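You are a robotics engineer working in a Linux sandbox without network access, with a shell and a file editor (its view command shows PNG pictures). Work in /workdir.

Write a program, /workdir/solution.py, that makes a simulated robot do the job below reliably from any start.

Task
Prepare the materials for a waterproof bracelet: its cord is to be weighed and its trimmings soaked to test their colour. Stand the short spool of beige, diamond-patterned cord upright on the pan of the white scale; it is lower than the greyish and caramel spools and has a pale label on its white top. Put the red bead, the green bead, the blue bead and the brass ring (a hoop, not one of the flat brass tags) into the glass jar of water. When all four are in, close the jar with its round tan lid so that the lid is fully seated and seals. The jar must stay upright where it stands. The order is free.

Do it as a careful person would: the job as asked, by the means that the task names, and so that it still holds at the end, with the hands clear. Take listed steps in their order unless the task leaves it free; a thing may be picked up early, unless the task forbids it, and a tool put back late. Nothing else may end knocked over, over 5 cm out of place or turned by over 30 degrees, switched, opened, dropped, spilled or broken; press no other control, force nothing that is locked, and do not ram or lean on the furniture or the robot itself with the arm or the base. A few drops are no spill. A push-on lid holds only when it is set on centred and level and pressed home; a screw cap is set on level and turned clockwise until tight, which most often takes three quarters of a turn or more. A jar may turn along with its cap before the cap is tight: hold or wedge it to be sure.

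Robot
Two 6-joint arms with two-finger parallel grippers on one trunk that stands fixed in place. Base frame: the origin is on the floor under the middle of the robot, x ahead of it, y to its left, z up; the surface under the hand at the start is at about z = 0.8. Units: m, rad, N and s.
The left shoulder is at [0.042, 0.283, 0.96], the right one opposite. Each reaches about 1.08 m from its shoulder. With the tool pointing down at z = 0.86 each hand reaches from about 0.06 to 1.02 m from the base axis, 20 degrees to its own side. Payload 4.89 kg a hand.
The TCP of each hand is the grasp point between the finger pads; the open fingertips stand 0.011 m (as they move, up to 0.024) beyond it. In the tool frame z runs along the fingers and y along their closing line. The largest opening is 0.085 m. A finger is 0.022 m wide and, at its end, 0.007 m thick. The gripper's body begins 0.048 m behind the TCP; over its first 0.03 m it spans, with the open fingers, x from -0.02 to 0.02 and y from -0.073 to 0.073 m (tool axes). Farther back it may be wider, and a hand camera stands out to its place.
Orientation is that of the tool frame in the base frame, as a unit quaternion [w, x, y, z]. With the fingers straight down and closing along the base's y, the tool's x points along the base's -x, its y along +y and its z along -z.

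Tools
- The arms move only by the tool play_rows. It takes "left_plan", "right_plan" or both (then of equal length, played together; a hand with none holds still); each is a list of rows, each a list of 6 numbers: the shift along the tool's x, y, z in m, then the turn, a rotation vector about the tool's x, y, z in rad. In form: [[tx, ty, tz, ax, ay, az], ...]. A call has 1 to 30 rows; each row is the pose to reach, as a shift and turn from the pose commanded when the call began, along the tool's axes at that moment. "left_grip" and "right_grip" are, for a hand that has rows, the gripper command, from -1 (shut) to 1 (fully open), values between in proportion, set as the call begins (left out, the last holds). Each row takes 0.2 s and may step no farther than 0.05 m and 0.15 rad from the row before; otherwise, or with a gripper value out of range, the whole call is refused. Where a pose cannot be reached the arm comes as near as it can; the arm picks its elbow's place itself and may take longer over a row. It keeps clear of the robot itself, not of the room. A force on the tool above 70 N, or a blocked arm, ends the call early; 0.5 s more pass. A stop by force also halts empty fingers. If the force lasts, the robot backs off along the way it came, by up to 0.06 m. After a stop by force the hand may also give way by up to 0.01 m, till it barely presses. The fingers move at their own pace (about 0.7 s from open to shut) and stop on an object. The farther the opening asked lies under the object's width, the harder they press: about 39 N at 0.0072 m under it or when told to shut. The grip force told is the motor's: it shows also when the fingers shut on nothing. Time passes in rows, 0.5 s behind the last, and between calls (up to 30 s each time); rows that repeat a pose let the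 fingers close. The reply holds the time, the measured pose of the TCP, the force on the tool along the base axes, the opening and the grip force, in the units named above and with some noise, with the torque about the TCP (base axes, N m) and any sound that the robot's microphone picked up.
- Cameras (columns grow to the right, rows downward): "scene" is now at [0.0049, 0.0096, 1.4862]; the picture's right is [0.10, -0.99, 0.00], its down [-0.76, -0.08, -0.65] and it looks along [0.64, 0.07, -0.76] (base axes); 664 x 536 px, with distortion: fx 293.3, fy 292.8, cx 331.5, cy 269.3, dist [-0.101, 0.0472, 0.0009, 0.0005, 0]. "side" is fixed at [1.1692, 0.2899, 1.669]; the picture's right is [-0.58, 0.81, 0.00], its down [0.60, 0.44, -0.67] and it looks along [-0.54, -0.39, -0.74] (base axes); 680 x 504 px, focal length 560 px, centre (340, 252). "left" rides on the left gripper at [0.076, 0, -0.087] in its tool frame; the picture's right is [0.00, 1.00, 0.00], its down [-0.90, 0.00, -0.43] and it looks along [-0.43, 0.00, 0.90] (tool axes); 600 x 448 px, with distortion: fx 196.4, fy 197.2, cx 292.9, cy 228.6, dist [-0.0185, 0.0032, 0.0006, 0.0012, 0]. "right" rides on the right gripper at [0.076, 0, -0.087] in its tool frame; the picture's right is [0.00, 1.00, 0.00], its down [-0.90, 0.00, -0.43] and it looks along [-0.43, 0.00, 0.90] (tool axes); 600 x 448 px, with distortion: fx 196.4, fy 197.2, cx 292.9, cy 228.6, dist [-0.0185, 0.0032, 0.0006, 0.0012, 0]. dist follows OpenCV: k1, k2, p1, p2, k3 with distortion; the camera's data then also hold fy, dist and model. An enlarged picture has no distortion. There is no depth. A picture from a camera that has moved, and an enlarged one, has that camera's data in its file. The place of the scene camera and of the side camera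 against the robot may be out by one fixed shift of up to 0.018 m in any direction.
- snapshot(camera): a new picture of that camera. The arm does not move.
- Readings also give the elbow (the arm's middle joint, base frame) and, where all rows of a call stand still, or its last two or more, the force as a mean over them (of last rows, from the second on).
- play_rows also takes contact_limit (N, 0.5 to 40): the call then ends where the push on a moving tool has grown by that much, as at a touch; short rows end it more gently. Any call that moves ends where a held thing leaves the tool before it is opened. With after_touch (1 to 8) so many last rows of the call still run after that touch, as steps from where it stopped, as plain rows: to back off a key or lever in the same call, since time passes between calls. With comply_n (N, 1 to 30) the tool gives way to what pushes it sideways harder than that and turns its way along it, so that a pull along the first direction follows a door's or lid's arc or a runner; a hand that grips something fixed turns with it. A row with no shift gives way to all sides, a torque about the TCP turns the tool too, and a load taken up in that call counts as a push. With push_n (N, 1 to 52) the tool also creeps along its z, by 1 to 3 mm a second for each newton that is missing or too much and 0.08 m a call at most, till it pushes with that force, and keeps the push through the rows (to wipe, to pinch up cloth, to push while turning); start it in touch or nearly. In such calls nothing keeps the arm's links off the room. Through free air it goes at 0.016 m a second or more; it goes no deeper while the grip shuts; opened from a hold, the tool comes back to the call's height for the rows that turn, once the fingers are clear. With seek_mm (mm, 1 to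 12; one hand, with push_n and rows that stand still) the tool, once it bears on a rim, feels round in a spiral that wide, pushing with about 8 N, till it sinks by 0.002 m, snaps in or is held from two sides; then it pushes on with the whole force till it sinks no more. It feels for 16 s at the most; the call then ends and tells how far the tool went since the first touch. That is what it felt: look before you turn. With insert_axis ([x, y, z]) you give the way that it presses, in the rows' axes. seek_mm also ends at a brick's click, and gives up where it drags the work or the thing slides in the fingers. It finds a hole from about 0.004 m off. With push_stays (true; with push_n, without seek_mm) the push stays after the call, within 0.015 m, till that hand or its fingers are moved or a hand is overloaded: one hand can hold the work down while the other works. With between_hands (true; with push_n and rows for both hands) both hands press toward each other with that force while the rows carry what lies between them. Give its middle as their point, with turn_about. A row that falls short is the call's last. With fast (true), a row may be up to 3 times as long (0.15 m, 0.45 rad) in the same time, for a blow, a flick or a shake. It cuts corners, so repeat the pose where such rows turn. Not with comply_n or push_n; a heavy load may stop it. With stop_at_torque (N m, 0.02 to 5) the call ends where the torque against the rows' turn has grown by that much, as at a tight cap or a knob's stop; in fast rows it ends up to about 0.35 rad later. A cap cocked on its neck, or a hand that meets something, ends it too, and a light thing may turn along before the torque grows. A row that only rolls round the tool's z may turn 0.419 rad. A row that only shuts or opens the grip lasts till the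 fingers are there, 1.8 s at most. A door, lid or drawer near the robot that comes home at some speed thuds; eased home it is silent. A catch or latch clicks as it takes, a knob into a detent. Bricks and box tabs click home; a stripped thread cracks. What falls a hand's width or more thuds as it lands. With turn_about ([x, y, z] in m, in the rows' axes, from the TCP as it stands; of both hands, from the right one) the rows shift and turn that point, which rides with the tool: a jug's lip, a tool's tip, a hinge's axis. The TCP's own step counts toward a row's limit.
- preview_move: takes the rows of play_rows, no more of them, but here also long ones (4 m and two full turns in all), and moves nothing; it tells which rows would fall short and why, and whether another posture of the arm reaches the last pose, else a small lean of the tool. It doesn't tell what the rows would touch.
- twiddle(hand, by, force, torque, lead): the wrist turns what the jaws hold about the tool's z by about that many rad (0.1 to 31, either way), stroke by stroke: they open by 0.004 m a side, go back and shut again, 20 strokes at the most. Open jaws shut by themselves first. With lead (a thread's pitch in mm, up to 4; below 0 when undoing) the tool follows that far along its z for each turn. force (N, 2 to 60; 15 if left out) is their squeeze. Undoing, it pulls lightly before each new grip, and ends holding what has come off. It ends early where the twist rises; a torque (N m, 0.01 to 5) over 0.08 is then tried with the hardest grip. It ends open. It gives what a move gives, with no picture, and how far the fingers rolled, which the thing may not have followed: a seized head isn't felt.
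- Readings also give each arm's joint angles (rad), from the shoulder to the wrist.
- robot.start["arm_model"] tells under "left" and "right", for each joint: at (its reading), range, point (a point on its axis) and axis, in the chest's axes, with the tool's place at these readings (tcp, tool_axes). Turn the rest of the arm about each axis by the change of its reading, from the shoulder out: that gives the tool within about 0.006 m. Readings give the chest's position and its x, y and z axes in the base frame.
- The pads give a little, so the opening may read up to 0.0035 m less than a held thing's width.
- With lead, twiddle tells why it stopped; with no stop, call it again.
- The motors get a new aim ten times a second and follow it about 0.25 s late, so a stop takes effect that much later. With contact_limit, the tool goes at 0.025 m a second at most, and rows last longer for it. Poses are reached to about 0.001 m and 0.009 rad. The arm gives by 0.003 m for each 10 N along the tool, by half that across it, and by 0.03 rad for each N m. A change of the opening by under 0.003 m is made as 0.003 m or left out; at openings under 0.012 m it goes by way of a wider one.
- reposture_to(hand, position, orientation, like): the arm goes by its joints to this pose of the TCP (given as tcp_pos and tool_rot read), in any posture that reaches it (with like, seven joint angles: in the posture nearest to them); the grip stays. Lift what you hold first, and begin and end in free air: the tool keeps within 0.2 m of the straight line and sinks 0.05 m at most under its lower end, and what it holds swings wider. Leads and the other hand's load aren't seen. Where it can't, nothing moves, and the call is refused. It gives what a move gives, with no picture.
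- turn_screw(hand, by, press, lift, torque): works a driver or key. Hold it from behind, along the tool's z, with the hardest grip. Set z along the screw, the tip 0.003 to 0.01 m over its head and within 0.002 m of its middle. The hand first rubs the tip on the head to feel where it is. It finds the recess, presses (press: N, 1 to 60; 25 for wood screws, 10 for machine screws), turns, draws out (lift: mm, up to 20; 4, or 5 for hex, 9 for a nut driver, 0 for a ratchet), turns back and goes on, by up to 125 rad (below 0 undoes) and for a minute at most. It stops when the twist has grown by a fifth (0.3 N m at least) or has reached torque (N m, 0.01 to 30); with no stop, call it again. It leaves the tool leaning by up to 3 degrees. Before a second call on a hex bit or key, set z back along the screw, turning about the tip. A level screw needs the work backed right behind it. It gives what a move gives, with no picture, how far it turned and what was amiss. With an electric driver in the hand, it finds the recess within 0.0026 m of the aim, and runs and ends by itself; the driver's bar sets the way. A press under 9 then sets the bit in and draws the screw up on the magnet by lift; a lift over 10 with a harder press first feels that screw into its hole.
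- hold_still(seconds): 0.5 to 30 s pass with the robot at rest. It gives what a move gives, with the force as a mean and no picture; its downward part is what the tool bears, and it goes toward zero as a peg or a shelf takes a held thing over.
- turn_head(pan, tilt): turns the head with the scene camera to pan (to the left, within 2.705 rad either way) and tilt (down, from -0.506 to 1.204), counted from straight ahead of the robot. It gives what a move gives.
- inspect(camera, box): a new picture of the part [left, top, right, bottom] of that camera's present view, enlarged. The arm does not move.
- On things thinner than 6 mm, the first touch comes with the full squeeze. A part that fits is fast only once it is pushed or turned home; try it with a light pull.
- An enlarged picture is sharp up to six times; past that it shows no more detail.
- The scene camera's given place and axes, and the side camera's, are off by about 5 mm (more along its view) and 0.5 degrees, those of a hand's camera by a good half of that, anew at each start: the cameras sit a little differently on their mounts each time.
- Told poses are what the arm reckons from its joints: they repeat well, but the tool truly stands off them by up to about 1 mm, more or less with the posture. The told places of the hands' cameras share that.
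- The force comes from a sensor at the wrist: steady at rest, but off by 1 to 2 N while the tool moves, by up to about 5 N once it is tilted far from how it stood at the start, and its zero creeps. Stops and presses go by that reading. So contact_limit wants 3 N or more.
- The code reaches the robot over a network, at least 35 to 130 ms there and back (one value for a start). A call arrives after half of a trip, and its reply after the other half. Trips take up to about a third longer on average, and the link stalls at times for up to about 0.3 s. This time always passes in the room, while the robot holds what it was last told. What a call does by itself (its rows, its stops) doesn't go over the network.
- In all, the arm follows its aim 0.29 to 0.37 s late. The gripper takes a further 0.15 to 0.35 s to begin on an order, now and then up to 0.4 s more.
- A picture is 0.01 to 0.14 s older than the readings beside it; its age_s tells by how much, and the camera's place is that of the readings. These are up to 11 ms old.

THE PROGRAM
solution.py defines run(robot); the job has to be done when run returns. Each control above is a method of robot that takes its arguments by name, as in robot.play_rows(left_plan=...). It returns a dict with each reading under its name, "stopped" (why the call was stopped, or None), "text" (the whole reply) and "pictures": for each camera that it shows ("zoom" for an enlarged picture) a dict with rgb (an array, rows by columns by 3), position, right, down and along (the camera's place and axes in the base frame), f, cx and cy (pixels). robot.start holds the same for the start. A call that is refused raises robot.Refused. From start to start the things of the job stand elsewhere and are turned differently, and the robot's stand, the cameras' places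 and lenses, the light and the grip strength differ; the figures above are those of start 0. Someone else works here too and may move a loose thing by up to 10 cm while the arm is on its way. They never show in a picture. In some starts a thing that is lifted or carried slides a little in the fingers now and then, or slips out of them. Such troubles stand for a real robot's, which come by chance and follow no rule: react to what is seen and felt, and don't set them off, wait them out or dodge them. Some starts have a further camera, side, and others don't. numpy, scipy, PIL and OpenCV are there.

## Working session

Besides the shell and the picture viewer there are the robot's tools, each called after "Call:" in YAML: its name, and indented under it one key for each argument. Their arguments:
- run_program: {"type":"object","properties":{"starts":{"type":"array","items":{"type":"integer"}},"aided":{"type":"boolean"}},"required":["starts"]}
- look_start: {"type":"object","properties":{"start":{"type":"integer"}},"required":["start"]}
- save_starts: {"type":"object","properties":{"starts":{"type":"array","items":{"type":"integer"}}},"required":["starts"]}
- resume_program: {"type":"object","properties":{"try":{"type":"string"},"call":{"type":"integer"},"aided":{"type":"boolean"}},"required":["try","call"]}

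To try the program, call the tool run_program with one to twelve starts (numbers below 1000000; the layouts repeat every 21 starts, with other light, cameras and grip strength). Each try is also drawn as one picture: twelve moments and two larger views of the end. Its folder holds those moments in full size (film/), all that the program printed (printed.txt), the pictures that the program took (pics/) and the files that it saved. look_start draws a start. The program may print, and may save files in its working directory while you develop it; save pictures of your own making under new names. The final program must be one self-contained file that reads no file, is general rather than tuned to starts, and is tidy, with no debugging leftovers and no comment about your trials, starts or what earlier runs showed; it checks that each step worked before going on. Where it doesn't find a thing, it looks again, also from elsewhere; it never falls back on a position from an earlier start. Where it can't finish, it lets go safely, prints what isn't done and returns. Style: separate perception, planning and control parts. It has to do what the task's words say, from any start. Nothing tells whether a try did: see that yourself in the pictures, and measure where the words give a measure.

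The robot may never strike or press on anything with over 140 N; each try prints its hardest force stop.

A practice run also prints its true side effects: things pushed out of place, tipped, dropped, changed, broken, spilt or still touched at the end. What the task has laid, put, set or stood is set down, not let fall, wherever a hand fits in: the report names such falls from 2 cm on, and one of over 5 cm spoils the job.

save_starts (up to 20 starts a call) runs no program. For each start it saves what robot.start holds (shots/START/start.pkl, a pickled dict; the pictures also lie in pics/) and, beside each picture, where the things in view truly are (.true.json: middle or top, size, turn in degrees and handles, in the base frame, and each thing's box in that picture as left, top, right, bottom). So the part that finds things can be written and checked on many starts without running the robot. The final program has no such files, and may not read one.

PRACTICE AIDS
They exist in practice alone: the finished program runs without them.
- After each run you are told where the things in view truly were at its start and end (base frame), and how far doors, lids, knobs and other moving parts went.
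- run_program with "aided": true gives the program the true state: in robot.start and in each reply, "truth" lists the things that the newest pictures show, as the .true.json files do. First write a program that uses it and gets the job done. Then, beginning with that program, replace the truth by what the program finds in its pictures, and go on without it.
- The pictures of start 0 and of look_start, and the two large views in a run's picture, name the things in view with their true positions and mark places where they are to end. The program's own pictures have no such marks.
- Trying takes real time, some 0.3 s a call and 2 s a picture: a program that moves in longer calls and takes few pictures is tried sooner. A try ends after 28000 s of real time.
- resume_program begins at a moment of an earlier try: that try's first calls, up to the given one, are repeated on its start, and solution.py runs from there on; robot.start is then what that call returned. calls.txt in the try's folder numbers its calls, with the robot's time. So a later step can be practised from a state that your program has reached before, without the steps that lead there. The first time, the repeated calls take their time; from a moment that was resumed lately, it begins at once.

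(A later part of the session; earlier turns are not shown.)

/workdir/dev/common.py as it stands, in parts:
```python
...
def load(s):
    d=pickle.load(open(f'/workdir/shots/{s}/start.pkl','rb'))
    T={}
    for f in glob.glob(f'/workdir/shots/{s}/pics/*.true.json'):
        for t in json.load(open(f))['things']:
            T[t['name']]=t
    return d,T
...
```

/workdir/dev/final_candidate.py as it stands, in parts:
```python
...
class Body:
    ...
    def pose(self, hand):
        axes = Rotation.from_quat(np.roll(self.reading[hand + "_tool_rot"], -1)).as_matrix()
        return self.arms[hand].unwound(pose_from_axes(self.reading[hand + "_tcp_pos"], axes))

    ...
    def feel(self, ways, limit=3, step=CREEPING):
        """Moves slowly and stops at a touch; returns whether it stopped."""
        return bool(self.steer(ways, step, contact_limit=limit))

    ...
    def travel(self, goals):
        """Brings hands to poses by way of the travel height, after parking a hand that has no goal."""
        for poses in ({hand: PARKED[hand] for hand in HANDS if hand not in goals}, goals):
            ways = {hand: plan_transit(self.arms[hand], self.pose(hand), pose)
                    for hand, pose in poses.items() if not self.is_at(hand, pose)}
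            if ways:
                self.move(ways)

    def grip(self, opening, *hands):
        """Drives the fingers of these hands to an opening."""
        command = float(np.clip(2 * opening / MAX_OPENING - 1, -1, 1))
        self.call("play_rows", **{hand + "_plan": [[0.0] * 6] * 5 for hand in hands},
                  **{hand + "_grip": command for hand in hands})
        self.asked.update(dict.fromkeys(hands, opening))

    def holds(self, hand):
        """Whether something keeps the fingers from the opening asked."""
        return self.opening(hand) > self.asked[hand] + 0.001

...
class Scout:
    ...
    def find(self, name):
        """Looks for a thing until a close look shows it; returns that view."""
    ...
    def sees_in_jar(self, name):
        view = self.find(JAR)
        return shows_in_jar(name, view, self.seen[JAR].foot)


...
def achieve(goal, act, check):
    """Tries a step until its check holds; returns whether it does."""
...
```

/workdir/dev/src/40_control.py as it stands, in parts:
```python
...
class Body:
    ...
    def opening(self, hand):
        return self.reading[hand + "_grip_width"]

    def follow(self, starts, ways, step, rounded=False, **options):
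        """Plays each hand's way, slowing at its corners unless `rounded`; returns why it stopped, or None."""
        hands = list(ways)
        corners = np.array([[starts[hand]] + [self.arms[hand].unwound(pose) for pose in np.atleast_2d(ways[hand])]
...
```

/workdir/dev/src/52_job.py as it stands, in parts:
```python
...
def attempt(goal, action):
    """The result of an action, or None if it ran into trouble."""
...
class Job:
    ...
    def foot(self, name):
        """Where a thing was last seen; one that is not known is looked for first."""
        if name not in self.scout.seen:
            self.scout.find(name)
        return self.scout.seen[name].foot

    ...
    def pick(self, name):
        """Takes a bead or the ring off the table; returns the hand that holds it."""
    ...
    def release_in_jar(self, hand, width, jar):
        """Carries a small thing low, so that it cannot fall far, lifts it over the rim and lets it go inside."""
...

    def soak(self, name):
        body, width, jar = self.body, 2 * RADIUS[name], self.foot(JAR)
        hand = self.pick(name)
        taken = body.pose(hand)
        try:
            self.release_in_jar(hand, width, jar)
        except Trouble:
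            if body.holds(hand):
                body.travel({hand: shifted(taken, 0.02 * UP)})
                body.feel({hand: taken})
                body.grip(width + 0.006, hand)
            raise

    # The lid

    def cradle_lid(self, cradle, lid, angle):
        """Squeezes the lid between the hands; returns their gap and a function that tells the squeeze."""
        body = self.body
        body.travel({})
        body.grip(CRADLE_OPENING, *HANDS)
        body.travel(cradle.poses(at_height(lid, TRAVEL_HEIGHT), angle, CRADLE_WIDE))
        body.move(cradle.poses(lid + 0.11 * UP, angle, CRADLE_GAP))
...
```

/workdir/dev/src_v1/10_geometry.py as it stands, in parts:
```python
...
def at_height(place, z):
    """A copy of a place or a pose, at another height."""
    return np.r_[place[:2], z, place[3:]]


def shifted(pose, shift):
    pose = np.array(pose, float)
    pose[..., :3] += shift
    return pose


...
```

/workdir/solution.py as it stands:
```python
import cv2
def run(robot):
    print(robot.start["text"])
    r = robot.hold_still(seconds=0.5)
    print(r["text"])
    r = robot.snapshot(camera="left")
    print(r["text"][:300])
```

Call:
resume_program:
  try: "033_start224"
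  call: 153
  aided: true

```text
start 224: the program ran to its end; ended at 299 s after 2 calls; force stops 0; side effects: green bead is still touched; picture: runs/034_start224/film.png
truly, at the start (base frame, m): beige diamond cord spool middle [0.867, 0.055, 0.843], turned 14.0 degrees; scale pan top [0.828, -0.325, 0.844], turned -90.0 degrees; red bead middle [0.38, 0.066, 0.808], turned 134.0 degrees; glass storage jar middle [0.571, -0.091, 0.857], turned 104.0 degrees; green bead middle [0.45, 0.21, 0.808], turned -127.0 degrees; blue bead middle [0.512, 0.221, 0.808], turned 67.0 degrees; brass lead ring middle [0.676, -0.179, 0.802], turned 39.0 degrees; lid middle [0.55, -0.23, 0.813], turned -90.0 degrees; scale's ON key middle [0.713, -0.335, 0.838], slid to -0.0 (shut 0.0, open 0.004); scale's ZERO key middle [0.713, -0.363, 0.838], slid to -0.0 (shut 0.0, open 0.004); scale's gram and metre key middle [0.713, -0.391, 0.838], slid to -0.0 (shut 0.0, open 0.004); cord scale middle [0.795, -0.325, 0.815], turned -90.0 degrees; scale pan middle [0.828, -0.325, 0.841], slid to -0.0 (shut -0.002, open 0.008); pink camouflage cord spool middle [0.728, 0.168, 0.859], turned -63.0 degrees
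truly, at the end (base frame, m): beige diamond cord spool middle [0.831, -0.326, 0.887], turned 14.0 degrees; scale pan top [0.828, -0.325, 0.844], turned -90.0 degrees; red bead middle [0.569, -0.094, 0.858], turned 141.0 degrees; glass storage jar middle [0.571, -0.091, 0.857], turned 104.0 degrees; green bead middle [0.519, 0.06, 0.897], turned -125.0 degrees; blue bead middle [0.512, 0.221, 0.808], turned 67.0 degrees; brass lead ring middle [0.57, -0.092, 0.807], turned 33.0 degrees; pink camouflage cord spool middle [0.728, 0.168, 0.859], turned -63.0 degrees; lid middle [0.55, -0.23, 0.813], turned -90.0 degrees; pink camouflage cord end middle [0.784, 0.172, 0.804]; white cord spool middle [0.747, 0.316, 0.856], turned -90.0 degrees; sealer's switch middle [0.732, -0.604, 0.858], slid to 0.0 (shut 0.0, open 0.016); sealer's wire guard middle [0.797, -0.575, 0.882], turned to -0.0 degrees (shut 0.0, open 105.0); scale's ON key middle [0.713, -0.335, 0.838], slid to -0.0 (shut 0.0, open 0.004); scale's gram and metre key middle [0.713, -0.391, 0.838], slid to -0.0 (shut 0.0, open 0.004)
truly, parts that move: scale's ON key slides from 0 (shut) to 4 (open) mm: -0 at the start, -0 to -0 on the way, -0 at the end; scale's ZERO key slides from 0 (shut) to 4 (open) mm: -0 at the start, -0 to -0 on the way, -0 at the end; scale's gram and metre key slides from 0 (shut) to 4 (open) mm: -0 at the start, -0 to -0 on the way, -0 at the end; scale pan slides from -2 (shut) to 8 (open) mm: -0 at the start, -0 to 0.6 on the way, 0.4 at the end; sealer's switch slides from 0 (shut) to 16 (open) mm: 0 at the start, 0 to 0 on the way, 0 at the end; sealer's wire guard turns from 0 (shut) to 105 (open) degrees: -0 at the start, -0 to -0 on the way, -0 at the end; jig's thumb screw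 turns from 0 (shut) to 90 (open) degrees: 0 at the start, 0 to 0 on the way, 0 at the end; jig's sliding post slides from 0 (shut) to 80 (open) mm: 0 at the start, 0 to 0 on the way, 0 at the end
time: 297.5
left_tcp_pos: [0.5094, 0.0601, 0.8642]
left_tool_rot: [-0.002, 0.0, 1.0, 0.0]
left_force: [-0.6, 0.2, 0.5]
left_moment: [-0.03, -0.09, -0.01]
left_grip_width: 0.0176
left_gripper_force: 2.4
left_joint angles: [0.44, 0.379, 0.0, 1.878, 2.253, 1.571, 0.44]
left_elbow: [0.1989, 0.3471, 1.3551]
right_tcp_pos: [0.482, -0.5822, 1.1688]
right_tool_rot: [0.002, -0.003, 1.0, 0.002]
right_force: [0.4, 0.1, 0.2]
right_moment: [0.0, 0.08, 0.0]
right_grip_width: 0.0356
right_gripper_force: 0.1
right_joint angles: [-0.67, -0.141, 0.0, 1.635, 1.496, 1.566, -0.677]
right_elbow: [0.0169, -0.377, 1.3809]
left joints allow a turn about the tool's z of: [3.491, -2.618]
chest position: [0.0001, 0.0, 0.9601]
chest axes: [[1.0, 0.0, 0.0], [0.0, 1.0, 0.0], [0.0, 0.0, 1.0]]
head pan, tilt: [-0.236, 0.892]
stopped in row 13 (left hand): the held thing left the tool; the commanded pose is now the measured one
time: 298.5
left_tcp_pos: [0.5093, 0.06, 0.8641]
left_tool_rot: [-0.001, 0.0, 1.0, 0.0]
left_force: [-0.7, 0.4, 0.4]
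left_mean force: [-0.62, 0.31, 0.33]
left_moment: [-0.04, -0.09, -0.01]
left_grip_width: 0.0176
left_gripper_force: 2.9
left_joint angles: [0.44, 0.379, 0.0, 1.878, 2.255, 1.569, 0.44]
left_elbow: [0.1989, 0.3471, 1.3551]
right_tcp_pos: [0.482, -0.5822, 1.1688]
right_tool_rot: [0.002, -0.003, 1.0, 0.002]
right_force: [0.5, 0.2, 0.2]
right_mean force: [0.45, 0.18, 0.18]
right_moment: [0.0, 0.09, 0.0]
right_grip_width: 0.0356
right_gripper_force: 0.1
right_joint angles: [-0.67, -0.141, 0.0, 1.635, 1.496, 1.566, -0.677]
right_elbow: [0.0169, -0.377, 1.3809]
chest position: [0.0001, 0.0, 0.9601]
chest axes: [[1.0, 0.0, 0.0], [0.0, 1.0, 0.0], [0.0, 0.0, 1.0]]
head pan, tilt: [-0.236, 0.892]
taken
```

```bash
cd /workdir; cp dev/final_candidate.py solution.py; ls runs/034_start224/pics; ls runs/034_start224; grep -n "RADIUS" dev/src/00_head.py | head; ls runs | tail -40 | tr '\n' ' '
```

```text
188_left.json
188_left.png
calls.txt
film
film.png
pics
printed.txt
solution.py
24:BEAD_RADIUS, BEAD_HEIGHT = 0.010, 0.016
25:RING_RADIUS, RING_HEIGHT = 0.0147, 0.004
26:JAR_RADIUS, JAR_RIM = 0.050, TABLE + 0.114
27:WATER_RADIUS, WATER_LEVEL = 0.0473, TABLE + 0.060
28:LID_RADIUS, LID_EDGE, LID_TOP = 0.0504, TABLE + 0.022, TABLE + 0.025
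30:SPOOL_RADIUS, FLANGE_HEIGHT = 0.049, 0.085
31:HUB_RADIUS, HUB_HEIGHT = 0.0165, 0.087
35:RADIUS = {SPOOL: SPOOL_RADIUS, SCALE: 0.125, JAR: JAR_RADIUS, LID: LID_RADIUS, RING: RING_RADIUS,
36:          **dict.fromkeys(BEADS, BEAD_RADIUS)}
027_start136 027_start138 028_start12 028_start17 028_start3 029_start147 029_start148 029_start149 029_start150 029_start151 029_start152 029_start153 029_start155 029_start159 029_start161 030_start154 030_start156 030_start157 030_start158 030_start160 030_start162 030_start163 030_start164 030_start165 030_start166 030_start167 030_start176 031_start14 031_start2 031_start35 032_start10 032_start14 032_start2 033_start210 033_start212 033_start218 033_start220 033_start222 033_start224 034_start224 
```

View /workdir/runs/034_start224/pics/188_left.png

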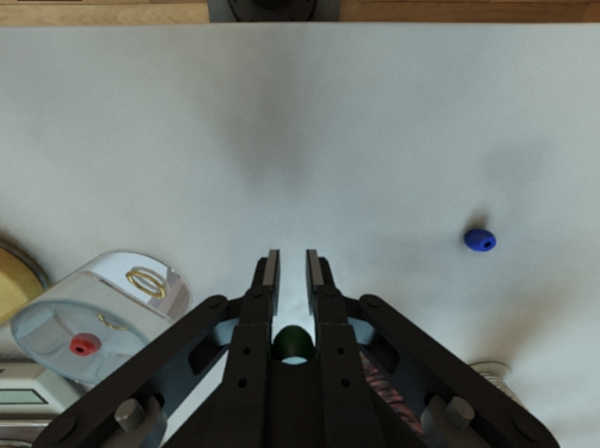

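```bash
cd /workdir; grep -l "left the tool" runs/0[23]*/log.txt | head -30; grep -n -B6 -A8 "left the tool" runs/030_start16*/log.txt | cut -c1-260 | head -80
```

```text
runs/021_start105/log.txt
runs/021_start112/log.txt
runs/021_start113/log.txt
runs/024_start115/log.txt
runs/024_start120/log.txt
runs/024_start121/log.txt
runs/024_start122/log.txt
runs/024_start123/log.txt
runs/025_start117/log.txt
runs/025_start119/log.txt
runs/026_start131/log.txt
runs/026_start134/log.txt
runs/026_start138/log.txt
runs/027_start129/log.txt
runs/029_start152/log.txt
runs/029_start155/log.txt
runs/029_start159/log.txt
runs/030_start154/log.txt
runs/030_start162/log.txt
runs/030_start165/log.txt
runs/031_start35/log.txt
runs/032_start10/log.txt
runs/030_start162/log.txt-295-      #207 t=413.1 play  l5:[0.5499,-0.147,0.8585,1.5708,0.0,-0.6059] F[0.0,-0.4,0.2] w0.0256 r5:[0.5492,-0.3144,0.8586,-1.5767,0.0018,0.6149] F[1.7,1.7,1.3] w0.0237 
runs/030_start162/log.txt-296-      #208 t=415.6 play contact_limit=4.00 l9:[0.5499,-0.147,0.8287,1.5708,0.0,-0.6059] F[-0.2,-0.5,0.1] w0.0256 r9:[0.5492,-0.3145,0.8285,-1.5767,0.0018,0.6149] F[1.7,1.7,1.6] w0.0237 
runs/030_start162/log.txt-297-      #209 t=416.6 play  l2:[0.5503,-0.1542,0.8287,1.5708,0.0,-0.6149] F[-0.3,-0.7,-0.8] w0.0256 r2:[0.5502,-0.306,0.8287,-1.5678,-0.0038,0.6059] F[1.6,1.9,1.6] w0.0237 
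runs/030_start162/log.txt-298-      #210 t=417.5 play  l1:[0.5492,-0.1555,0.8286,1.5708,0.0014,-0.6073] F[-1.3,-0.4,-0.7] w0.0256 r1:[0.5489,-0.3061,0.8287,-1.5678,-0.0038,0.6149] F[1.5,1.4,1.4] w0.0237 
runs/030_start162/log.txt-299-      #211 t=418.6 hold seconds=0.50 l0:[0.5492,-0.1556,0.8286,1.5708,0.0014,-0.6073] F[-1.1,-0.5,-0.9] w0.0256 r0:[0.549,-0.3062,0.8287,-1.5678,-0.0038,0.6149] F[1.9,1.7,1.1] w0.0237 
runs/030_start162/log.txt-300-      #212 t=421.1 play  l6:[0.5492,-0.1611,0.8284,1.5723,0.0048,-0.6015] F[1.1,8.7,-0.7] w0.0265 r6:[0.5496,-0.3005,0.8295,-1.5723,-0.001,0.6077] F[0.4,-8.9,1.2] w0.0239 
runs/030_start162/log.txt:301:      #213 t=422.1 play  l2:[0.5488,-0.1609,0.8284,1.5752,0.0056,-0.6015] F[0.1,1.9,-0.3] w0.0239 r2:[0.5497,-0.3009,0.8298,-1.5708,0.0,0.6059] F[1.1,-0.4,0.8] w0.0237 stopped in row 1 (left hand): the held thing left the tool; th
runs/030_start162/log.txt-302-      #214 t=423.6 play  l4:[0.5504,-0.161,0.8286,1.5723,0.0019,-0.5988] F[-0.7,14.8,-1.0] w0.0244 r4:[0.5499,-0.3001,0.8293,-1.5767,0.0032,0.5956] F[2.4,-13.3,1.0] w0.0239 
runs/030_start162/log.txt-303-      #215 t=424.7 play  l2:[0.5506,-0.161,0.8284,1.5738,0.0009,-0.597] F[-0.6,18.0,0.1] w0.0244 r2:[0.5504,-0.3002,0.8293,-1.5738,0.0038,0.5943] F[2.4,-16.6,1.3] w0.0237 
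runs/030_start162/log.txt-304-   cradle_lid((0.6100), [0.5495, -0.2306, 0.8], 0.0000) -> (-0.0080, function)
runs/030_start162/log.txt-305-      #216 t=426.3 play  l5:[0.5509,-0.1612,0.8384,1.5738,0.0009,-0.597] F[-1.2,19.0,-1.6] w0.0244 r5:[0.5505,-0.3002,0.839,-1.5767,0.0061,0.5929] F[2.5,-17.0,0.8] w0.0239 
runs/030_start162/log.txt-306-      #217 t=429.2 play  l11:[0.5508,-0.1611,0.9725,1.5738,0.0009,-0.597] F[-0.6,18.5,-1.2] w0.0244 r11:[0.5505,-0.3003,0.9734,-1.5767,0.0061,0.5929] F[2.2,-17.0,0.4] w0.0239 
runs/030_start162/log.txt-307-      #218 t=433.5 play  l18:[0.6754,0.027,0.973,1.5723,0.0019,-0.5988] F[-1.5,17.1,-0.5] w0.0244 r18:[0.6752,-0.1122,0.9726,-1.5767,0.0018,0.5943] F[2.5,-14.9,0.4] w0.0239 
runs/030_start162/log.txt-308-      #219 t=435.0 play  l4:[0.6752,0.0265,0.9506,1.5723,0.0019,-0.5988] F[-1.4,16.5,-0.5] w0.0244 r4:[0.675,-0.1126,0.9505,-1.5767,0.0018,0.5943] F[2.8,-14.9,1.3] w0.0239 
runs/030_start162/log.txt-309->> centre_lid([0.6745, -0.0429, 0.9055])
--
runs/030_start165/log.txt-235-      #168 t=314.5 play contact_limit=3.00 r6:[0.7036,-0.0106,0.8234,0.3477,0.0003,-0.002] F[0.6,0.2,0.7] w0.0332 stopped in row 5 (right hand): the force on the tool changed by as much as was asked; the commanded pose now lies on
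runs/030_start165/log.txt-236-      #169 t=315.4 play  r1:[0.7035,-0.0103,0.8253,0.3477,0.0007,-0.0039] F[0.4,0.0,-0.5] w0.0332 
runs/030_start165/log.txt-237-      #170 t=317.7 play right_grip=-0.74 r5:[0.7035,-0.0103,0.8253,0.3477,0.0007,-0.0039] F[0.6,0.0,-0.5] w0.0196 
runs/030_start165/log.txt-238-   plan_release([0.7035, -0.0103, 0.8253, 0.3477, 0.0007, -0.0039], [0.4917, -0.0268, 0.8], 0.0260) -> [0.4917, -0.0268, 0.903, 0.3491, 0.0, 0.0]
runs/030_start165/log.txt-239-   plan_low_leg([0.7035, -0.0103, 0.8253, 0.3477, 0.0007, -0.0039], [0.4917, -0.0268, 0.8], 0.0260) -> ([0.7035, -0.0103, 0.8653, 0.3477, 0.0007, -0.0039], [0.5794, -0.02, 0.8653, 0.3477, 0.0007, -0.0039])
runs/030_start165/log.txt-240-      #171 t=319.4 play  r5:[0.7034,-0.0105,0.8651,0.3477,0.0007,-0.0039] F[0.6,0.6,-0.4] w0.0196 
runs/030_start165/log.txt:241:      #172 t=321.0 play contact_limit=5.00 r11:[0.6769,-0.012,0.8653,0.3497,0.0023,-0.0016] F[1.4,-0.4,-0.1] w0.0108 stopped in row 3 (right hand): the held thing left the tool; the commanded pose is now the measured one
runs/030_start165/log.txt:242:!! soak: stopped in row 3 (right hand): the held thing left the tool; the commanded pose is now the measured one
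runs/030_start165/log.txt-243-      #173 t=324.1 play  r12:[0.5628,-0.0004,0.99,0.3477,0.0027,-0.0036] F[1.3,0.6,-0.5] w0.0108 
runs/030_start165/log.txt-244-      #174 picture right
runs/030_start165/log.txt-245-   spot(jar, right, [0.4917, -0.0268, 0.8], 0.1200) -> (View, ([0.4923, -0.0271, 0.8], 0.0000))
runs/030_start165/log.txt-246-      #175 picture right
runs/030_start165/log.txt-247-   spot(jar, right, [0.4923, -0.0271, 0.8], 0.0300) -> (View, ([0.4924, -0.0267, 0.8], 0.0000))
runs/030_start165/log.txt-248-   sees_in_jar(blue bead) -> False
runs/030_start165/log.txt-249->> soak(blue bead)
runs/030_start165/log.txt-250-      #176 t=327.0 play  r10:[0.7769,0.0162,0.9894,0.3497,-0.001,0.0059] F[-0.2,-0.4,-0.4] w0.0108 
```

```bash
cd /workdir; python3 - <<'E'
p='dev/src/52_job.py'
s=open(p).read()
old=s[s.index("    def soak(self, name):"):s.index("    # The lid")]
new='''    def is_in_hand(self, name, hand):
        """Whether the pads hold a thing, or it shows nowhere and so may have jammed behind them."""
        if self.body.holds(hand):
            return True
        return not self.scout.sees_in_jar(name) and not attempt(f"{name} found", lambda: self.scout.find(name))

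    def put_back(self, name, hand, taken):
        body = self.body
        body.travel({hand: shifted(taken, 0.02 * UP)})
        body.feel({hand: taken})
        body.grip(2 * RADIUS[name] + 0.006, hand)
        self.scout.seen[name] = Sighting(at_height(taken[:3], TABLE))

    def soak(self, name):
        jar = self.foot(JAR)
        hand = self.pick(name)
        taken = self.body.pose(hand)
        try:
            self.release_in_jar(hand, 2 * RADIUS[name], jar)
        except Trouble:
            if self.is_in_hand(name, hand):
                self.put_back(name, hand, taken)
            raise

'''
open(p,'w').write(s.replace(old,new))
E
grep -n "class View" -A12 dev/src/20_camera.py; grep -n "^Sighting\|class Sighting" -A4 dev/src/*.py; grep -n "def at_height" -A6 dev/src/10_geometry.py; cat dev/mk.sh; cat dev/trace.py | head -60; dev/mk.sh /workdir/dev/trace.py
```

```text
dev/src/24_recognise.py:4:Sighting = collections.namedtuple("Sighting", "foot bearing", defaults=[0.0])
dev/src/24_recognise.py-5-
dev/src/24_recognise.py-6-
dev/src/24_recognise.py-7-def sight_spool(view, centre, half):
dev/src/24_recognise.py-8-    """Low spools with a label, on the table or on the pan, the most beige first; from near they must fit well."""
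27:def at_height(place, z):
28-    """A copy of a place or a pose, at another height."""
29-    return np.r_[place[:2], z, place[3:]]
30-
31-
32-def shifted(pose, shift):
33-    pose = np.array(pose, float)
#!/bin/bash
cd /workdir/dev; python3 build.py $(cd src; ls [0-9]*.py) "$@" && python3 -c "
import ast,sys; ast.parse(open('/workdir/solution.py').read()); exec(open('/workdir/solution.py').read())" && wc -l /workdir/solution.py


# ---- development tracing
import time as _time, traceback as _tb
def log(*a):
    with open('log.txt','a') as f: print(*a,file=f)
def _note(o): return ' | '.join(l for l in o['text'].split('\n') if l and not any(l.startswith(x) for x in('left_','right_','time','chest','head','left joints','right joints')))
def _fmt(v):
    if isinstance(v,np.ndarray): return str(v.round(4).tolist()) if v.size<8 else f'<{v.shape}>'
    if isinstance(v,dict): return '{'+', '.join(f'{k}:{_fmt(x)}' for k,x in v.items())+'}'
    if isinstance(v,(tuple,list)): return '('+', '.join(_fmt(x) for x in v[:8])+')'
    if isinstance(v,float): return f'{v:.4f}'
    return v if isinstance(v,str) else str(v) if v is None or isinstance(v,(int,bool,np.bool_)) else type(v).__name__
_N=[0]
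def _wrap(owner,name,pre=False):
    f=getattr(owner,name) if owner else globals()[name]
    def g(*a,**k):
        args=', '.join(_fmt(x) for x in a[1 if owner else 0:] if not isinstance(x,(Arm,list)) and not (isinstance(x,dict) and isinstance(next(iter(x.values()),0),Arm)))
        if pre: log(f'>> {name}({args})')
        try: r=f(*a,**k)
        except Trouble as e: log(f'!! {name}: {e}'); raise
        log(f'   {name}({args}) -> {_fmt(r)}'); return r
    setattr(owner,name,g) if owner else globals().__setitem__(name,g)
for _n in('weigh_spool','soak','close_jar','lid_is_home','spool_is_on_pan','cradle_lid','carry_lid','touch_lid','drag_lid','seat_lid','centre_lid','take_lid_off'): _wrap(Job,_n,True)
for _n in('spot','sees_in_jar','confirm_jar','between_hands'): _wrap(Scout,_n)
for _n in('fit_mount','plan_pick','plan_release','plan_low_leg','plan_drag','plan_carry','plan_cradle','spool_obstacles'): _wrap(None,_n)
_call=Body.call
def _c(self,control,**k):
    r=_call(self,control,**k); _N[0]+=1; o=self.reading
    hs=[h for h in HANDS if h+'_plan' in k] or HANDS
    log(f"      #{_N[0]} t={o['time']:.1f} {control[:4]} "+' '.join(f'{a}={v:.2f}' for a,v in k.items() if not a.endswith('plan'))+' '+' '.join(f"{h[0]}{len(k.get(h+'_plan',[]))}:{_fmt(self.pose(h))} F{o[h+'_force']} w{o[h+'_grip_width']} g{o[h+'_gripper_force']}" for h in hs).replace(', ',',')+' '+_note(o)[:150])
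    return r
Body.call=_c
_pic=Eyes.picture
def _p(self,name,*a):
    _N[0]+=1; log(f'      #{_N[0]} picture {name}'); return _pic(self,name,*a)
Eyes.picture=_p
_run=run
def run(robot):
    try: _run(robot)
    except Exception: log(_tb.format_exc()); raise
1528 /workdir/solution.py
```

Call:
run_program:
  starts: [224]
  aided: true

```text
start 224: the program ran to its end; ended at 505 s after 257 calls; force stops 0; side effects: none; picture: runs/035_start224/film.png
truly, at the start (base frame, m): beige diamond cord spool middle [0.867, 0.055, 0.843], turned 14.0 degrees; scale pan top [0.828, -0.325, 0.844], turned -90.0 degrees; red bead middle [0.38, 0.066, 0.808], turned 134.0 degrees; glass storage jar middle [0.571, -0.091, 0.857], turned 104.0 degrees; green bead middle [0.45, 0.21, 0.808], turned -127.0 degrees; blue bead middle [0.512, 0.221, 0.808], turned 67.0 degrees; brass lead ring middle [0.676, -0.179, 0.802], turned 39.0 degrees; lid middle [0.55, -0.23, 0.813], turned -90.0 degrees; scale's ON key middle [0.713, -0.335, 0.838], slid to -0.0 (shut 0.0, open 0.004); scale's ZERO key middle [0.713, -0.363, 0.838], slid to -0.0 (shut 0.0, open 0.004); scale's gram and metre key middle [0.713, -0.391, 0.838], slid to -0.0 (shut 0.0, open 0.004); cord scale middle [0.795, -0.325, 0.815], turned -90.0 degrees; scale pan middle [0.828, -0.325, 0.841], slid to -0.0 (shut -0.002, open 0.008); pink camouflage cord spool middle [0.728, 0.168, 0.859], turned -63.0 degrees
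truly, at the end (base frame, m): beige diamond cord spool middle [0.828, -0.325, 0.887], turned 15.0 degrees; scale pan top [0.828, -0.325, 0.844], turned -90.0 degrees; red bead middle [0.577, -0.073, 0.815], turned -2.0 degrees; glass storage jar middle [0.571, -0.091, 0.857], turned 104.0 degrees; green bead middle [0.555, -0.066, 0.813], turned -131.0 degrees; blue bead middle [0.568, -0.093, 0.813], turned 80.0 degrees; brass lead ring middle [0.57, -0.093, 0.807], turned 32.0 degrees; sealer's switch middle [0.732, -0.604, 0.858], slid to 0.0 (shut 0.0, open 0.016); sealer's wire guard middle [0.797, -0.575, 0.882], turned to -0.0 degrees (shut 0.0, open 105.0); scale's gram and metre key middle [0.713, -0.391, 0.838], slid to -0.0 (shut 0.0, open 0.004)
truly, parts that move: scale's ON key slides from 0 (shut) to 4 (open) mm: -0 at the start, -0 to -0 on the way, -0 at the end; scale's ZERO key slides from 0 (shut) to 4 (open) mm: -0 at the start, -0 to -0 on the way, -0 at the end; scale's gram and metre key slides from 0 (shut) to 4 (open) mm: -0 at the start, -0 to -0 on the way, -0 at the end; scale pan slides from -2 (shut) to 8 (open) mm: -0 at the start, -0 to 0.4 on the way, 0.4 at the end; sealer's switch slides from 0 (shut) to 16 (open) mm: 0 at the start, 0 to 0 on the way, 0 at the end; sealer's wire guard turns from 0 (shut) to 105 (open) degrees: -0 at the start, -0 to -0 on the way, -0 at the end; jig's thumb screw turns from 0 (shut) to 90 (open) degrees: 0 at the start, 0 to 0 on the way, 0 at the end; jig's sliding post slides from 0 (shut) to 80 (open) mm: 0 at the start, 0 to 0 on the way, 0 at the end
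All done.
```

```bash
cd /workdir; cat runs/035_start224/printed.txt; grep -n "class Arm" -A22 dev/src/10_geometry.py dev/src/3*.py | head -50; grep -n "class Eyes" -A25 dev/src/20_camera.py; ls shots | head -30 | tr '\n' ' '; grep -n "soak(green" -A32 runs/035_start224/log.txt | cut -c1-200
```

```text
All done.
dev/src/30_planning.py:27:class Arm:
dev/src/30_planning.py-28-    """Closed-form kinematics of one arm in its elbow-up posture."""
dev/src/30_planning.py-29-
dev/src/30_planning.py-30-    def __init__(self, hand, start):
dev/src/30_planning.py-31-        model = start["arm_model"][hand]
dev/src/30_planning.py-32-        chest = np.array(start["chest position"])
dev/src/30_planning.py-33-        points, axes = np.array(model["point"]) + chest, np.array(model["axis"])
dev/src/30_planning.py-34-        to_tcp = np.array(model["tcp"]) + chest - points[5]
dev/src/30_planning.py-35-        self.side, self.base = SIDE[hand], points[0]
dev/src/30_planning.py-36-        self.upper = np.linalg.norm(np.cross(points[3] - points[1], axes[1]))
dev/src/30_planning.py-37-        self.fore = np.linalg.norm(np.cross(points[4] - points[3], axes[1]))
dev/src/30_planning.py-38-        self.offset = abs((points[5] - points[0]) @ axes[1])
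dev/src/30_planning.py-39-        self.link, self.tool = abs(to_tcp @ axes[5]), abs(to_tcp @ axes[6])
dev/src/30_planning.py-40-        self.roll_limit = np.abs(model["range"][6]).min() - 0.12
dev/src/30_planning.py-41-
dev/src/30_planning.py-42-    def posture(self, poses):
dev/src/30_planning.py-43-        """The places of the arm's joints, its last joint angle and the reach it has to spare."""
dev/src/30_planning.py-44-        axes = tool_axes(poses)
dev/src/30_planning.py-45-        across, fingers = axes[..., 0], axes[..., 2]
dev/src/30_planning.py-46-        wrist = poses[..., :3] - self.tool * fingers
dev/src/30_planning.py-47-        radius = np.maximum(distance(wrist, self.base), self.offset)
dev/src/30_planning.py-48-        swing = bearing(wrist - self.base) + self.side * np.arcsin(self.offset / radius)
dev/src/30_planning.py-49-        outward = np.stack([np.cos(swing), np.sin(swing), np.zeros_like(swing)], -1)
0 1 10 11 12 13 14 15 16 17 18 19 2 20 21 22 23 24 25 26 27 28 29 3 30 31 32 33 34 35 190:>> soak(green bead)
191-      #140 t=268.8 play  r18:[0.4822,-0.5812,1.169,0.006,0.004,0.002] F[0.2,0.3,0.2] w0.0356 g0.2 
192-      #141 t=272.5 play  l15:[0.5421,0.228,0.9879,-0.002,0.0,0.006] F[0.0,-0.1,0.6] w0.0256 g0.1 
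193-      #142 picture left
194-   spot(green bead, left, [0.4674, 0.227, 0.8], 0.1200) -> (View, ([0.4504, 0.209, 0.8], 0.0000))
195-      #143 t=274.1 play  l4:[0.5264,0.2091,0.991,0.0,-0.002,-0.004] F[0.2,0.4,0.6] w0.0256 g0.0 
196-      #144 picture left
197-   spot(green bead, left, [0.4504, 0.209, 0.8], 0.0300) -> (View, ([0.4502, 0.2092, 0.8], 0.0000))
198-   plan_pick([0.5264, 0.2091, 0.991, 0.0, -0.002, -0.004], [0.4502, 0.2092, 0.8], 0.0330) -> [0.4502, 0.2092, 0.8234, 0.0, 0.0, 0.0]
199-      #145 t=276.2 play left_grip=-0.22 l5:[0.5264,0.2091,0.991,0.0,-0.002,-0.004] F[0.0,0.5,0.9] w0.0328 g0.1 
200-      #146 t=278.1 play  l6:[0.4502,0.2088,0.9895,-0.0,0.002,0.004] F[0.3,-0.5,0.7] w0.0328 g0.0 
201-      #147 t=283.2 play contact_limit=8.00 l13:[0.4504,0.2089,0.8828,-0.0,0.0,0.004] F[-0.1,0.6,1.1] w0.0328 g0.1 
202-      #148 picture left
203-   spot(green bead, left, [0.4502, 0.2092, 0.8], 0.0300) -> (View, ([0.4509, 0.2096, 0.8], 0.0000))
204-      #149 t=284.9 play  l5:[0.451,0.2098,0.8485,0.0,-0.002,-0.004] F[0.3,-0.2,0.6] w0.0328 g0.1 
205-      #150 t=286.8 play contact_limit=3.00 l6:[0.4512,0.2099,0.8297,0.0,-0.002,-0.004] F[0.3,-0.5,0.7] w0.0328 g0.0 
206-      #151 t=288.5 play contact_limit=3.00 l6:[0.4506,0.21,0.8231,0.0,-0.002,-0.004] F[0.1,-0.1,1.1] w0.0328 g0.3 stopped in row 6 (left hand): the force on the tool changed by as much as was aske
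207-      #152 t=290.6 play left_grip=-0.74 l5:[0.4508,0.2099,0.8239,0.0,-0.002,-0.004] F[-0.7,0.3,2.9] w0.0196 g22.0 
208-      #153 t=292.3 play left_grip=-0.59 l5:[0.4508,0.2098,0.8239,-0.0,-0.002,-0.002] F[-0.6,-0.2,3.4] w0.0196 g17.2 
209-   plan_release([0.4508, 0.2098, 0.8239, -0.0, -0.002, -0.002], [0.5702, -0.0918, 0.8], 0.0260) -> [0.5702, -0.0918, 0.903, 0.0, 0.0, 0.0]
210-   plan_low_leg([0.4508, 0.2098, 0.8239, -0.0, -0.002, -0.002], [0.5702, -0.0918, 0.8], 0.0260) -> ([0.4508, 0.2098, 0.8639, -0.0, -0.002, -0.002], [0.5249, 0.0226, 0.8639, -0.0, -0.002, -0.002])
211-      #154 t=294.0 play  l5:[0.4508,0.2097,0.8638,0.0,-0.002,-0.004] F[-0.2,0.4,-0.1] w0.0196 g16.7 
212-      #155 t=302.8 play contact_limit=5.00 l16:[0.525,0.0217,0.8633,-0.0,-0.002,-0.002] F[-0.3,-0.1,0.7] w0.0196 g17.2 
213-      #156 t=306.2 play  l14:[0.5693,-0.0929,0.9693,-0.0,0.006,0.0] F[-0.9,-0.2,1.0] w0.0196 g17.2 
214-      #157 picture left
215-   confirm_jar(left) -> None
216-      #158 t=307.8 play  l4:[0.5705,-0.092,0.9491,-0.0,-0.004,0.002] F[0.2,-0.4,0.9] w0.0196 g17.1 
217-      #159 t=310.9 play contact_limit=4.00 l12:[0.5705,-0.0917,0.9021,-0.0,-0.004,0.002] F[-0.1,0.0,0.6] w0.0196 g17.0 
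218-      #160 t=313.0 play left_grip=-0.39 l5:[0.5705,-0.0918,0.9021,-0.0,-0.004,0.002] F[0.1,0.0,1.0] w0.0256 g0.1 
219-      #161 t=314.5 play  l4:[0.5703,-0.0915,0.9698,0.0,0.0,0.0] F[0.5,-0.6,0.9] w0.0256 g0.1 
220:   soak(green bead) -> None
221-      #162 t=319.4 play  l21:[0.4818,0.5683,1.1661,0.0,0.002,-0.004] F[0.4,-1.5,1.2] w0.0256 g0.0 
222-      #163 t=320.5 play  l2:[0.4804,0.5808,1.1698,0.0,0.0,0.0] F[0.0,-0.2,0.1] w0.0256 g0.0 
223-      #164 t=324.8 play  r18:[0.6463,-0.0918,0.9898,-0.002,-0.002,-0.002] F[-0.1,-0.1,0.2] w0.0356 g0.0 
224-      #165 picture right
225-   spot(jar, right, [0.5702, -0.0918, 0.8], 0.1200) -> (View, ([0.57, -0.0916, 0.8], 0.0000))
226-      #166 picture right
227-   spot(jar, right, [0.57, -0.0916, 0.8], 0.0300) -> (View, ([0.5701, -0.0915, 0.8], 0.0000))
228-   sees_in_jar(green bead) -> True
229->> soak(blue bead)
230-      #167 t=329.3 play  r18:[0.4807,-0.5807,1.169,-0.002,-0.002,0.0] F[-0.1,0.3,0.3] w0.0356 g0.1 
231-      #168 t=333.0 play  l15:[0.6063,0.2375,0.9891,0.0,0.0,0.0] F[0.0,0.1,1.2] w0.0256 g0.1 
232-      #169 picture left
233-   spot(blue bead, left, [0.531, 0.2385, 0.8], 0.1200) -> (View, ([0.5126, 0.2204, 0.8], 0.0000))
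234-      #170 t=334.6 play  l4:[0.5888,0.2209,0.9903,0.0,0.0,0.0] F[-0.1,0.7,1.1] w0.0256 g0.0 
235-      #171 picture left
236-   spot(blue bead, left, [0.5126, 0.2204, 0.8], 0.0300) -> (View, ([0.5123, 0.2202, 0.8], 0.0000))
237-   plan_pick([0.5888, 0.2209, 0.9903, 0.0, 0.0, 0.0], [0.5123, 0.2202, 0.8], 0.0330) -> [0.5123, 0.2202, 0.8234, 0.0, 0.0, 0.0]
238-      #172 t=336.8 play left_grip=-0.22 l5:[0.5888,0.221,0.9903,0.0,0.0,0.0] F[-0.1,0.8,0.9] w0.0328 g0.0 
239-      #173 t=338.8 play  l6:[0.5124,0.22,0.9906,0.0,0.0,0.0] F[-0.4,-0.3,0.9] w0.0328 g0.1 
240-      #174 t=343.9 play contact_limit=8.00 l13:[0.513,0.2199,0.8838,0.0,0.0,0.0] F[-0.4,0.5,1.1] w0.0328 g0.0 
241-      #175 picture left
242-   spot(blue bead, left, [0.5123, 0.2202, 0.8], 0.0300) -> (View, ([0.5127, 0.2204, 0.8], 0.0000))
243-      #176 t=345.6 play  l5:[0.5127,0.2201,0.8486,0.0,0.0,0.0] F[-0.2,-0.2,1.8] w0.0328 g0.1 
244-      #177 t=347.5 play contact_limit=3.00 l6:[0.5118,0.2203,0.8294,0.0,0.0,0.0] F[0.2,0.5,0.5] w0.0328 g0.0 
245-      #178 t=349.2 play contact_limit=3.00 l6:[0.5116,0.2205,0.823,0.0,0.0,0.0] F[-0.7,-0.1,1.5] w0.0328 g0.1 stopped in row 6 (left hand): the force on the tool changed by as much as was asked; t
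246-      #179 t=351.5 play left_grip=-0.74 l5:[0.5123,0.2207,0.8238,0.0,0.0,-0.002] F[-0.8,-0.5,3.6] w0.0196 g21.9 
247-      #180 t=353.2 play left_grip=-0.59 l5:[0.5123,0.2207,0.8238,0.0,0.0,-0.002] F[-0.7,-0.2,3.9] w0.0196 g17.2 
248-   plan_release([0.5123, 0.2207, 0.8238, 0.0, 0.0, -0.002], [0.5701, -0.0915, 0.8], 0.0260) -> [0.5701, -0.0915, 0.903, 0.0, 0.0, 0.0]
249-   plan_low_leg([0.5123, 0.2207, 0.8238, 0.0, 0.0, -0.002], [0.5701, -0.0915, 0.8], 0.0260) -> ([0.5123, 0.2207, 0.8638, 0.0, 0.0, -0.002], [0.5462, 0.0377, 0.8638, 0.0, 0.0, -0.002])
250-      #181 t=354.9 play  l5:[0.5126,0.2206,0.8636,0.0,0.0,-0.002] F[-0.3,-0.1,0.4] w0.0196 g16.9 
251-      #182 t=363.2 play contact_limit=5.00 l15:[0.5468,0.0376,0.8634,-0.0,-0.002,-0.002] F[-0.1,0.2,0.7] w0.0196 g16.6 
252-      #183 t=366.7 play  l14:[0.57,-0.0917,0.9692,0.0,0.0,-0.002] F[-1.1,-0.2,1.1] w0.0196 g17.3 
```

Call:
save_starts:
  starts: [224]

```text
shots/224: start.pkl, pics/000_scene.true.json, pics/000_right.true.json, pics/000_left.true.json, pics/000_side.true.json
```

```bash
cd /workdir; grep -n "class Eyes" -A45 dev/src/*.py | cut -d- -f3- | head -70; python3 - <<'E'
p='/workdir/dev/src/52_job.py'
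s=open(p).read()
s=s.replace('''        """Whether the pads hold a thing, or it shows nowhere and so may have jammed behind them."""
        if self.body.holds(hand):
''','''        """Whether the fingers press on a thing, or it shows nowhere and so may lie behind their pads."""
        if self.body.grip_force(hand) > 1.0:
''')
open(p,'w').write(s)
p='/workdir/dev/src/40_control.py'
s=open(p).read()
s=s.replace('''        return self.reading[hand + "_grip_width"]
''','''        return self.reading[hand + "_grip_width"]

    def grip_force(self, hand):
        return self.reading[hand + "_gripper_force"]
''')
open(p,'w').write(s)
E
```

```text
dev/src/24_recognise.py:91:class Eyes:
    """Takes enlarged pictures and makes views of them."""

    def __init__(self, robot, start_poses):
        self.robot, self.start_poses = robot, start_poses
        self.cameras = {name: Camera(picture) for name, picture in robot.start["pictures"].items()}
        self.mounts = {hand: (np.zeros(3), np.zeros(3)) for hand in HANDS}

    def picture(self, name, camera, centre, half):
        box = camera.box_around(centre, half)
        if box is None:
            return self.robot.snapshot(camera=name)["pictures"][name]
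        return self.robot.inspect(camera=name, box=box)["pictures"]["zoom"]

    def overview(self):
        """The work area from the head, in four tiles."""
        centre, half = WORK_AREA[0], np.r_[WORK_AREA[1], 0.0] / 2
        pictures = [self.picture("scene", self.cameras["scene"], centre + half * (x, y, 0), half + (0.02, 0.02, 0))
                    for x in (-1, 1) for y in (-1, 1)]
        return View(pictures, [Camera(picture) for picture in pictures])

    def from_hand(self, hand, pose, centre, half):
        """A level square as the camera of a hand at this pose sees it."""
        start, axes = self.start_poses[hand], tool_axes(pose)
        expected = self.cameras[hand].moved(axes @ tool_axes(start).T, pose[:3] - start[:3], start[:3])
        picture = self.picture(hand, expected, centre, half)
        shift, turn = self.mounts[hand]
        camera = Camera(picture)
        return View([picture], [camera.moved(turns(axes @ turn), axes @ shift, camera.position)])
```

```bash
cd /workdir; cat > dev/inject5.py <<'E'


# ---- development: take up a resumed try at the moment when a bead has jammed behind the pads
def run(robot):
    import pickle
    now = robot.start
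    first = pickle.load(open('/workdir/shots/224/start.pkl', 'rb'))
    class R:
        start = first
        Refused = robot.Refused
        def __getattr__(self, n): return getattr(robot, n)
    job = Job(R())
    body, scout = job.body, job.scout
    body.reading = now
    body.aim.update({h: body.pose(h) for h in HANDS})
    body.asked['left'] = 0.0174
    name = 'green bead'
    scout.seen[JAR] = Sighting(np.array([0.571, -0.091, TABLE]))
    scout.seen[name] = Sighting(np.array([0.45, 0.21, TABLE]))
    taken = np.array([0.4508, 0.2098, 0.8239, 0, 0, 0])
    print('in hand', job.is_in_hand(name, 'left'))
    job.put_back(name, 'left', taken)
    r = robot.snapshot(camera='left')
    print([(t['name'], t.get('middle')) for t in r['truth'] if 'bead' in t['name']] if 'truth' in r else r.keys())
    print(scout.sees_in_jar(name))
    print(achieve(name, lambda: job.soak(name), lambda: scout.sees_in_jar(name)))
E
cat dev/build.py; dev/mk.sh /workdir/dev/trace.py /workdir/dev/inject5.py; python3 -c "
import json; print(str(json.load(open('/workdir/shots/224/pics/000_left.true.json')))[:400])"
```

```text
import sys,glob
parts=sys.argv[1:]
open('/workdir/solution.py','w').write(''.join(open(f'/workdir/dev/src/{p}' if '/' not in p else p).read() for p in parts))
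1557 /workdir/solution.py
{'time_s': 0.0, 'things': [{'name': 'beige diamond cord spool', 'centre': [0.867, 0.055, 0.843], 'size': [0.099, 0.099, 0.087], 'yaw': 14.0, 'tilt': 0, 'foot_top_z': [0.8, 0.887], 'box': [253, 289, 288, 334]}, {'name': 'scale pan', 'top': [0.828, -0.325, 0.844], 'size': [0.156, 0.148], 'yaw': -90.0}, {'name': 'red bead', 'centre': [0.38, 0.066, 0.808], 'size': [0.02, 0.02, 0.016], 'yaw': 134.0, 't
```

```bash
cd /workdir; sed -i "s/    print(\[(t\['name'\].*/    print([t for t in (r['truth']['things'] if isinstance(r['truth'], dict) else r['truth']) if 'green bead' in t['name']])/" dev/inject5.py; dev/mk.sh /workdir/dev/trace.py /workdir/dev/inject5.py
```

```text
1557 /workdir/solution.py
```

Call:
resume_program:
  try: "033_start224"
  call: 153
  aided: true

```text
start 224: the program ran to its end; ended at 417 s after 55 calls; force stops 0; side effects: none; picture: runs/037_start224/film.png
truly, at the start (base frame, m): beige diamond cord spool middle [0.867, 0.055, 0.843], turned 14.0 degrees; scale pan top [0.828, -0.325, 0.844], turned -90.0 degrees; red bead middle [0.38, 0.066, 0.808], turned 134.0 degrees; glass storage jar middle [0.571, -0.091, 0.857], turned 104.0 degrees; green bead middle [0.45, 0.21, 0.808], turned -127.0 degrees; blue bead middle [0.512, 0.221, 0.808], turned 67.0 degrees; brass lead ring middle [0.676, -0.179, 0.802], turned 39.0 degrees; lid middle [0.55, -0.23, 0.813], turned -90.0 degrees; scale's ON key middle [0.713, -0.335, 0.838], slid to -0.0 (shut 0.0, open 0.004); scale's ZERO key middle [0.713, -0.363, 0.838], slid to -0.0 (shut 0.0, open 0.004); scale's gram and metre key middle [0.713, -0.391, 0.838], slid to -0.0 (shut 0.0, open 0.004); cord scale middle [0.795, -0.325, 0.815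], turned -90.0 degrees; scale pan middle [0.828, -0.325, 0.841], slid to -0.0 (shut -0.002, open 0.008); pink camouflage cord spool middle [0.728, 0.168, 0.859], turned -63.0 degrees
truly, at the end (base frame, m): beige diamond cord spool middle [0.831, -0.326, 0.887], turned 14.0 degrees; scale pan top [0.828, -0.325, 0.844], turned -90.0 degrees; red bead middle [0.57, -0.109, 0.857], turned -175.0 degrees; glass storage jar middle [0.571, -0.091, 0.857], turned 104.0 degrees; green bead middle [0.572, -0.073, 0.858], turned -124.0 degrees; blue bead middle [0.512, 0.221, 0.808], turned 67.0 degrees; lid middle [0.55, -0.23, 0.813], turned -90.0 degrees; scale's ON key middle [0.713, -0.335, 0.838], slid to -0.0 (shut 0.0, open 0.004); pink camouflage cord spool middle [0.728, 0.168, 0.859], turned -63.0 degrees; scale's ZERO key middle [0.713, -0.363, 0.838], slid to -0.0 (shut 0.0, open 0.004); cord scale middle [0.795, -0.325, 0.815], turned -90.0 degrees; scale pan middle [0.828, -0.325, 0.841], slid to 0.0004 (shut -0.002, open 0.008); scale's gram and metre key middle [0.713, -0.391, 0.838], slid to -0.0 (shut 0.0, open 0.004); pink camouflage cord end middle [0.784, 0.172, 0.804]; grey weighing dish middle [0.99, -0.13, 0.809], turned -90.0 degrees; caramel cord end middle [0.983, 0.028, 0.804]
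truly, parts that move: scale's ON key slides from 0 (shut) to 4 (open) mm: -0 at the start, -0 to -0 on the way, -0 at the end; scale's ZERO key slides from 0 (shut) to 4 (open) mm: -0 at the start, -0 to -0 on the way, -0 at the end; scale's gram and metre key slides from 0 (shut) to 4 (open) mm: -0 at the start, -0 to -0 on the way, -0 at the end; scale pan slides from -2 (shut) to 8 (open) mm: -0 at the start, -0 to 0.4 on the way, 0.4 at the end; sealer's switch slides from 0 (shut) to 16 (open) mm: 0 at the start, 0 to 0 on the way, 0 at the end; sealer's wire guard turns from 0 (shut) to 105 (open) degrees: -0 at the start, -0 to -0 on the way, -0 at the end
in hand True
[{'name': 'green bead', 'centre': [0.452, 0.21, 0.808], 'size': [0.02, 0.02, 0.016], 'yaw': -126.0, 'tilt': 0, 'foot_top_z': [0.8, 0.816]}]
False
green bead: the fingers did not close on it
True
```

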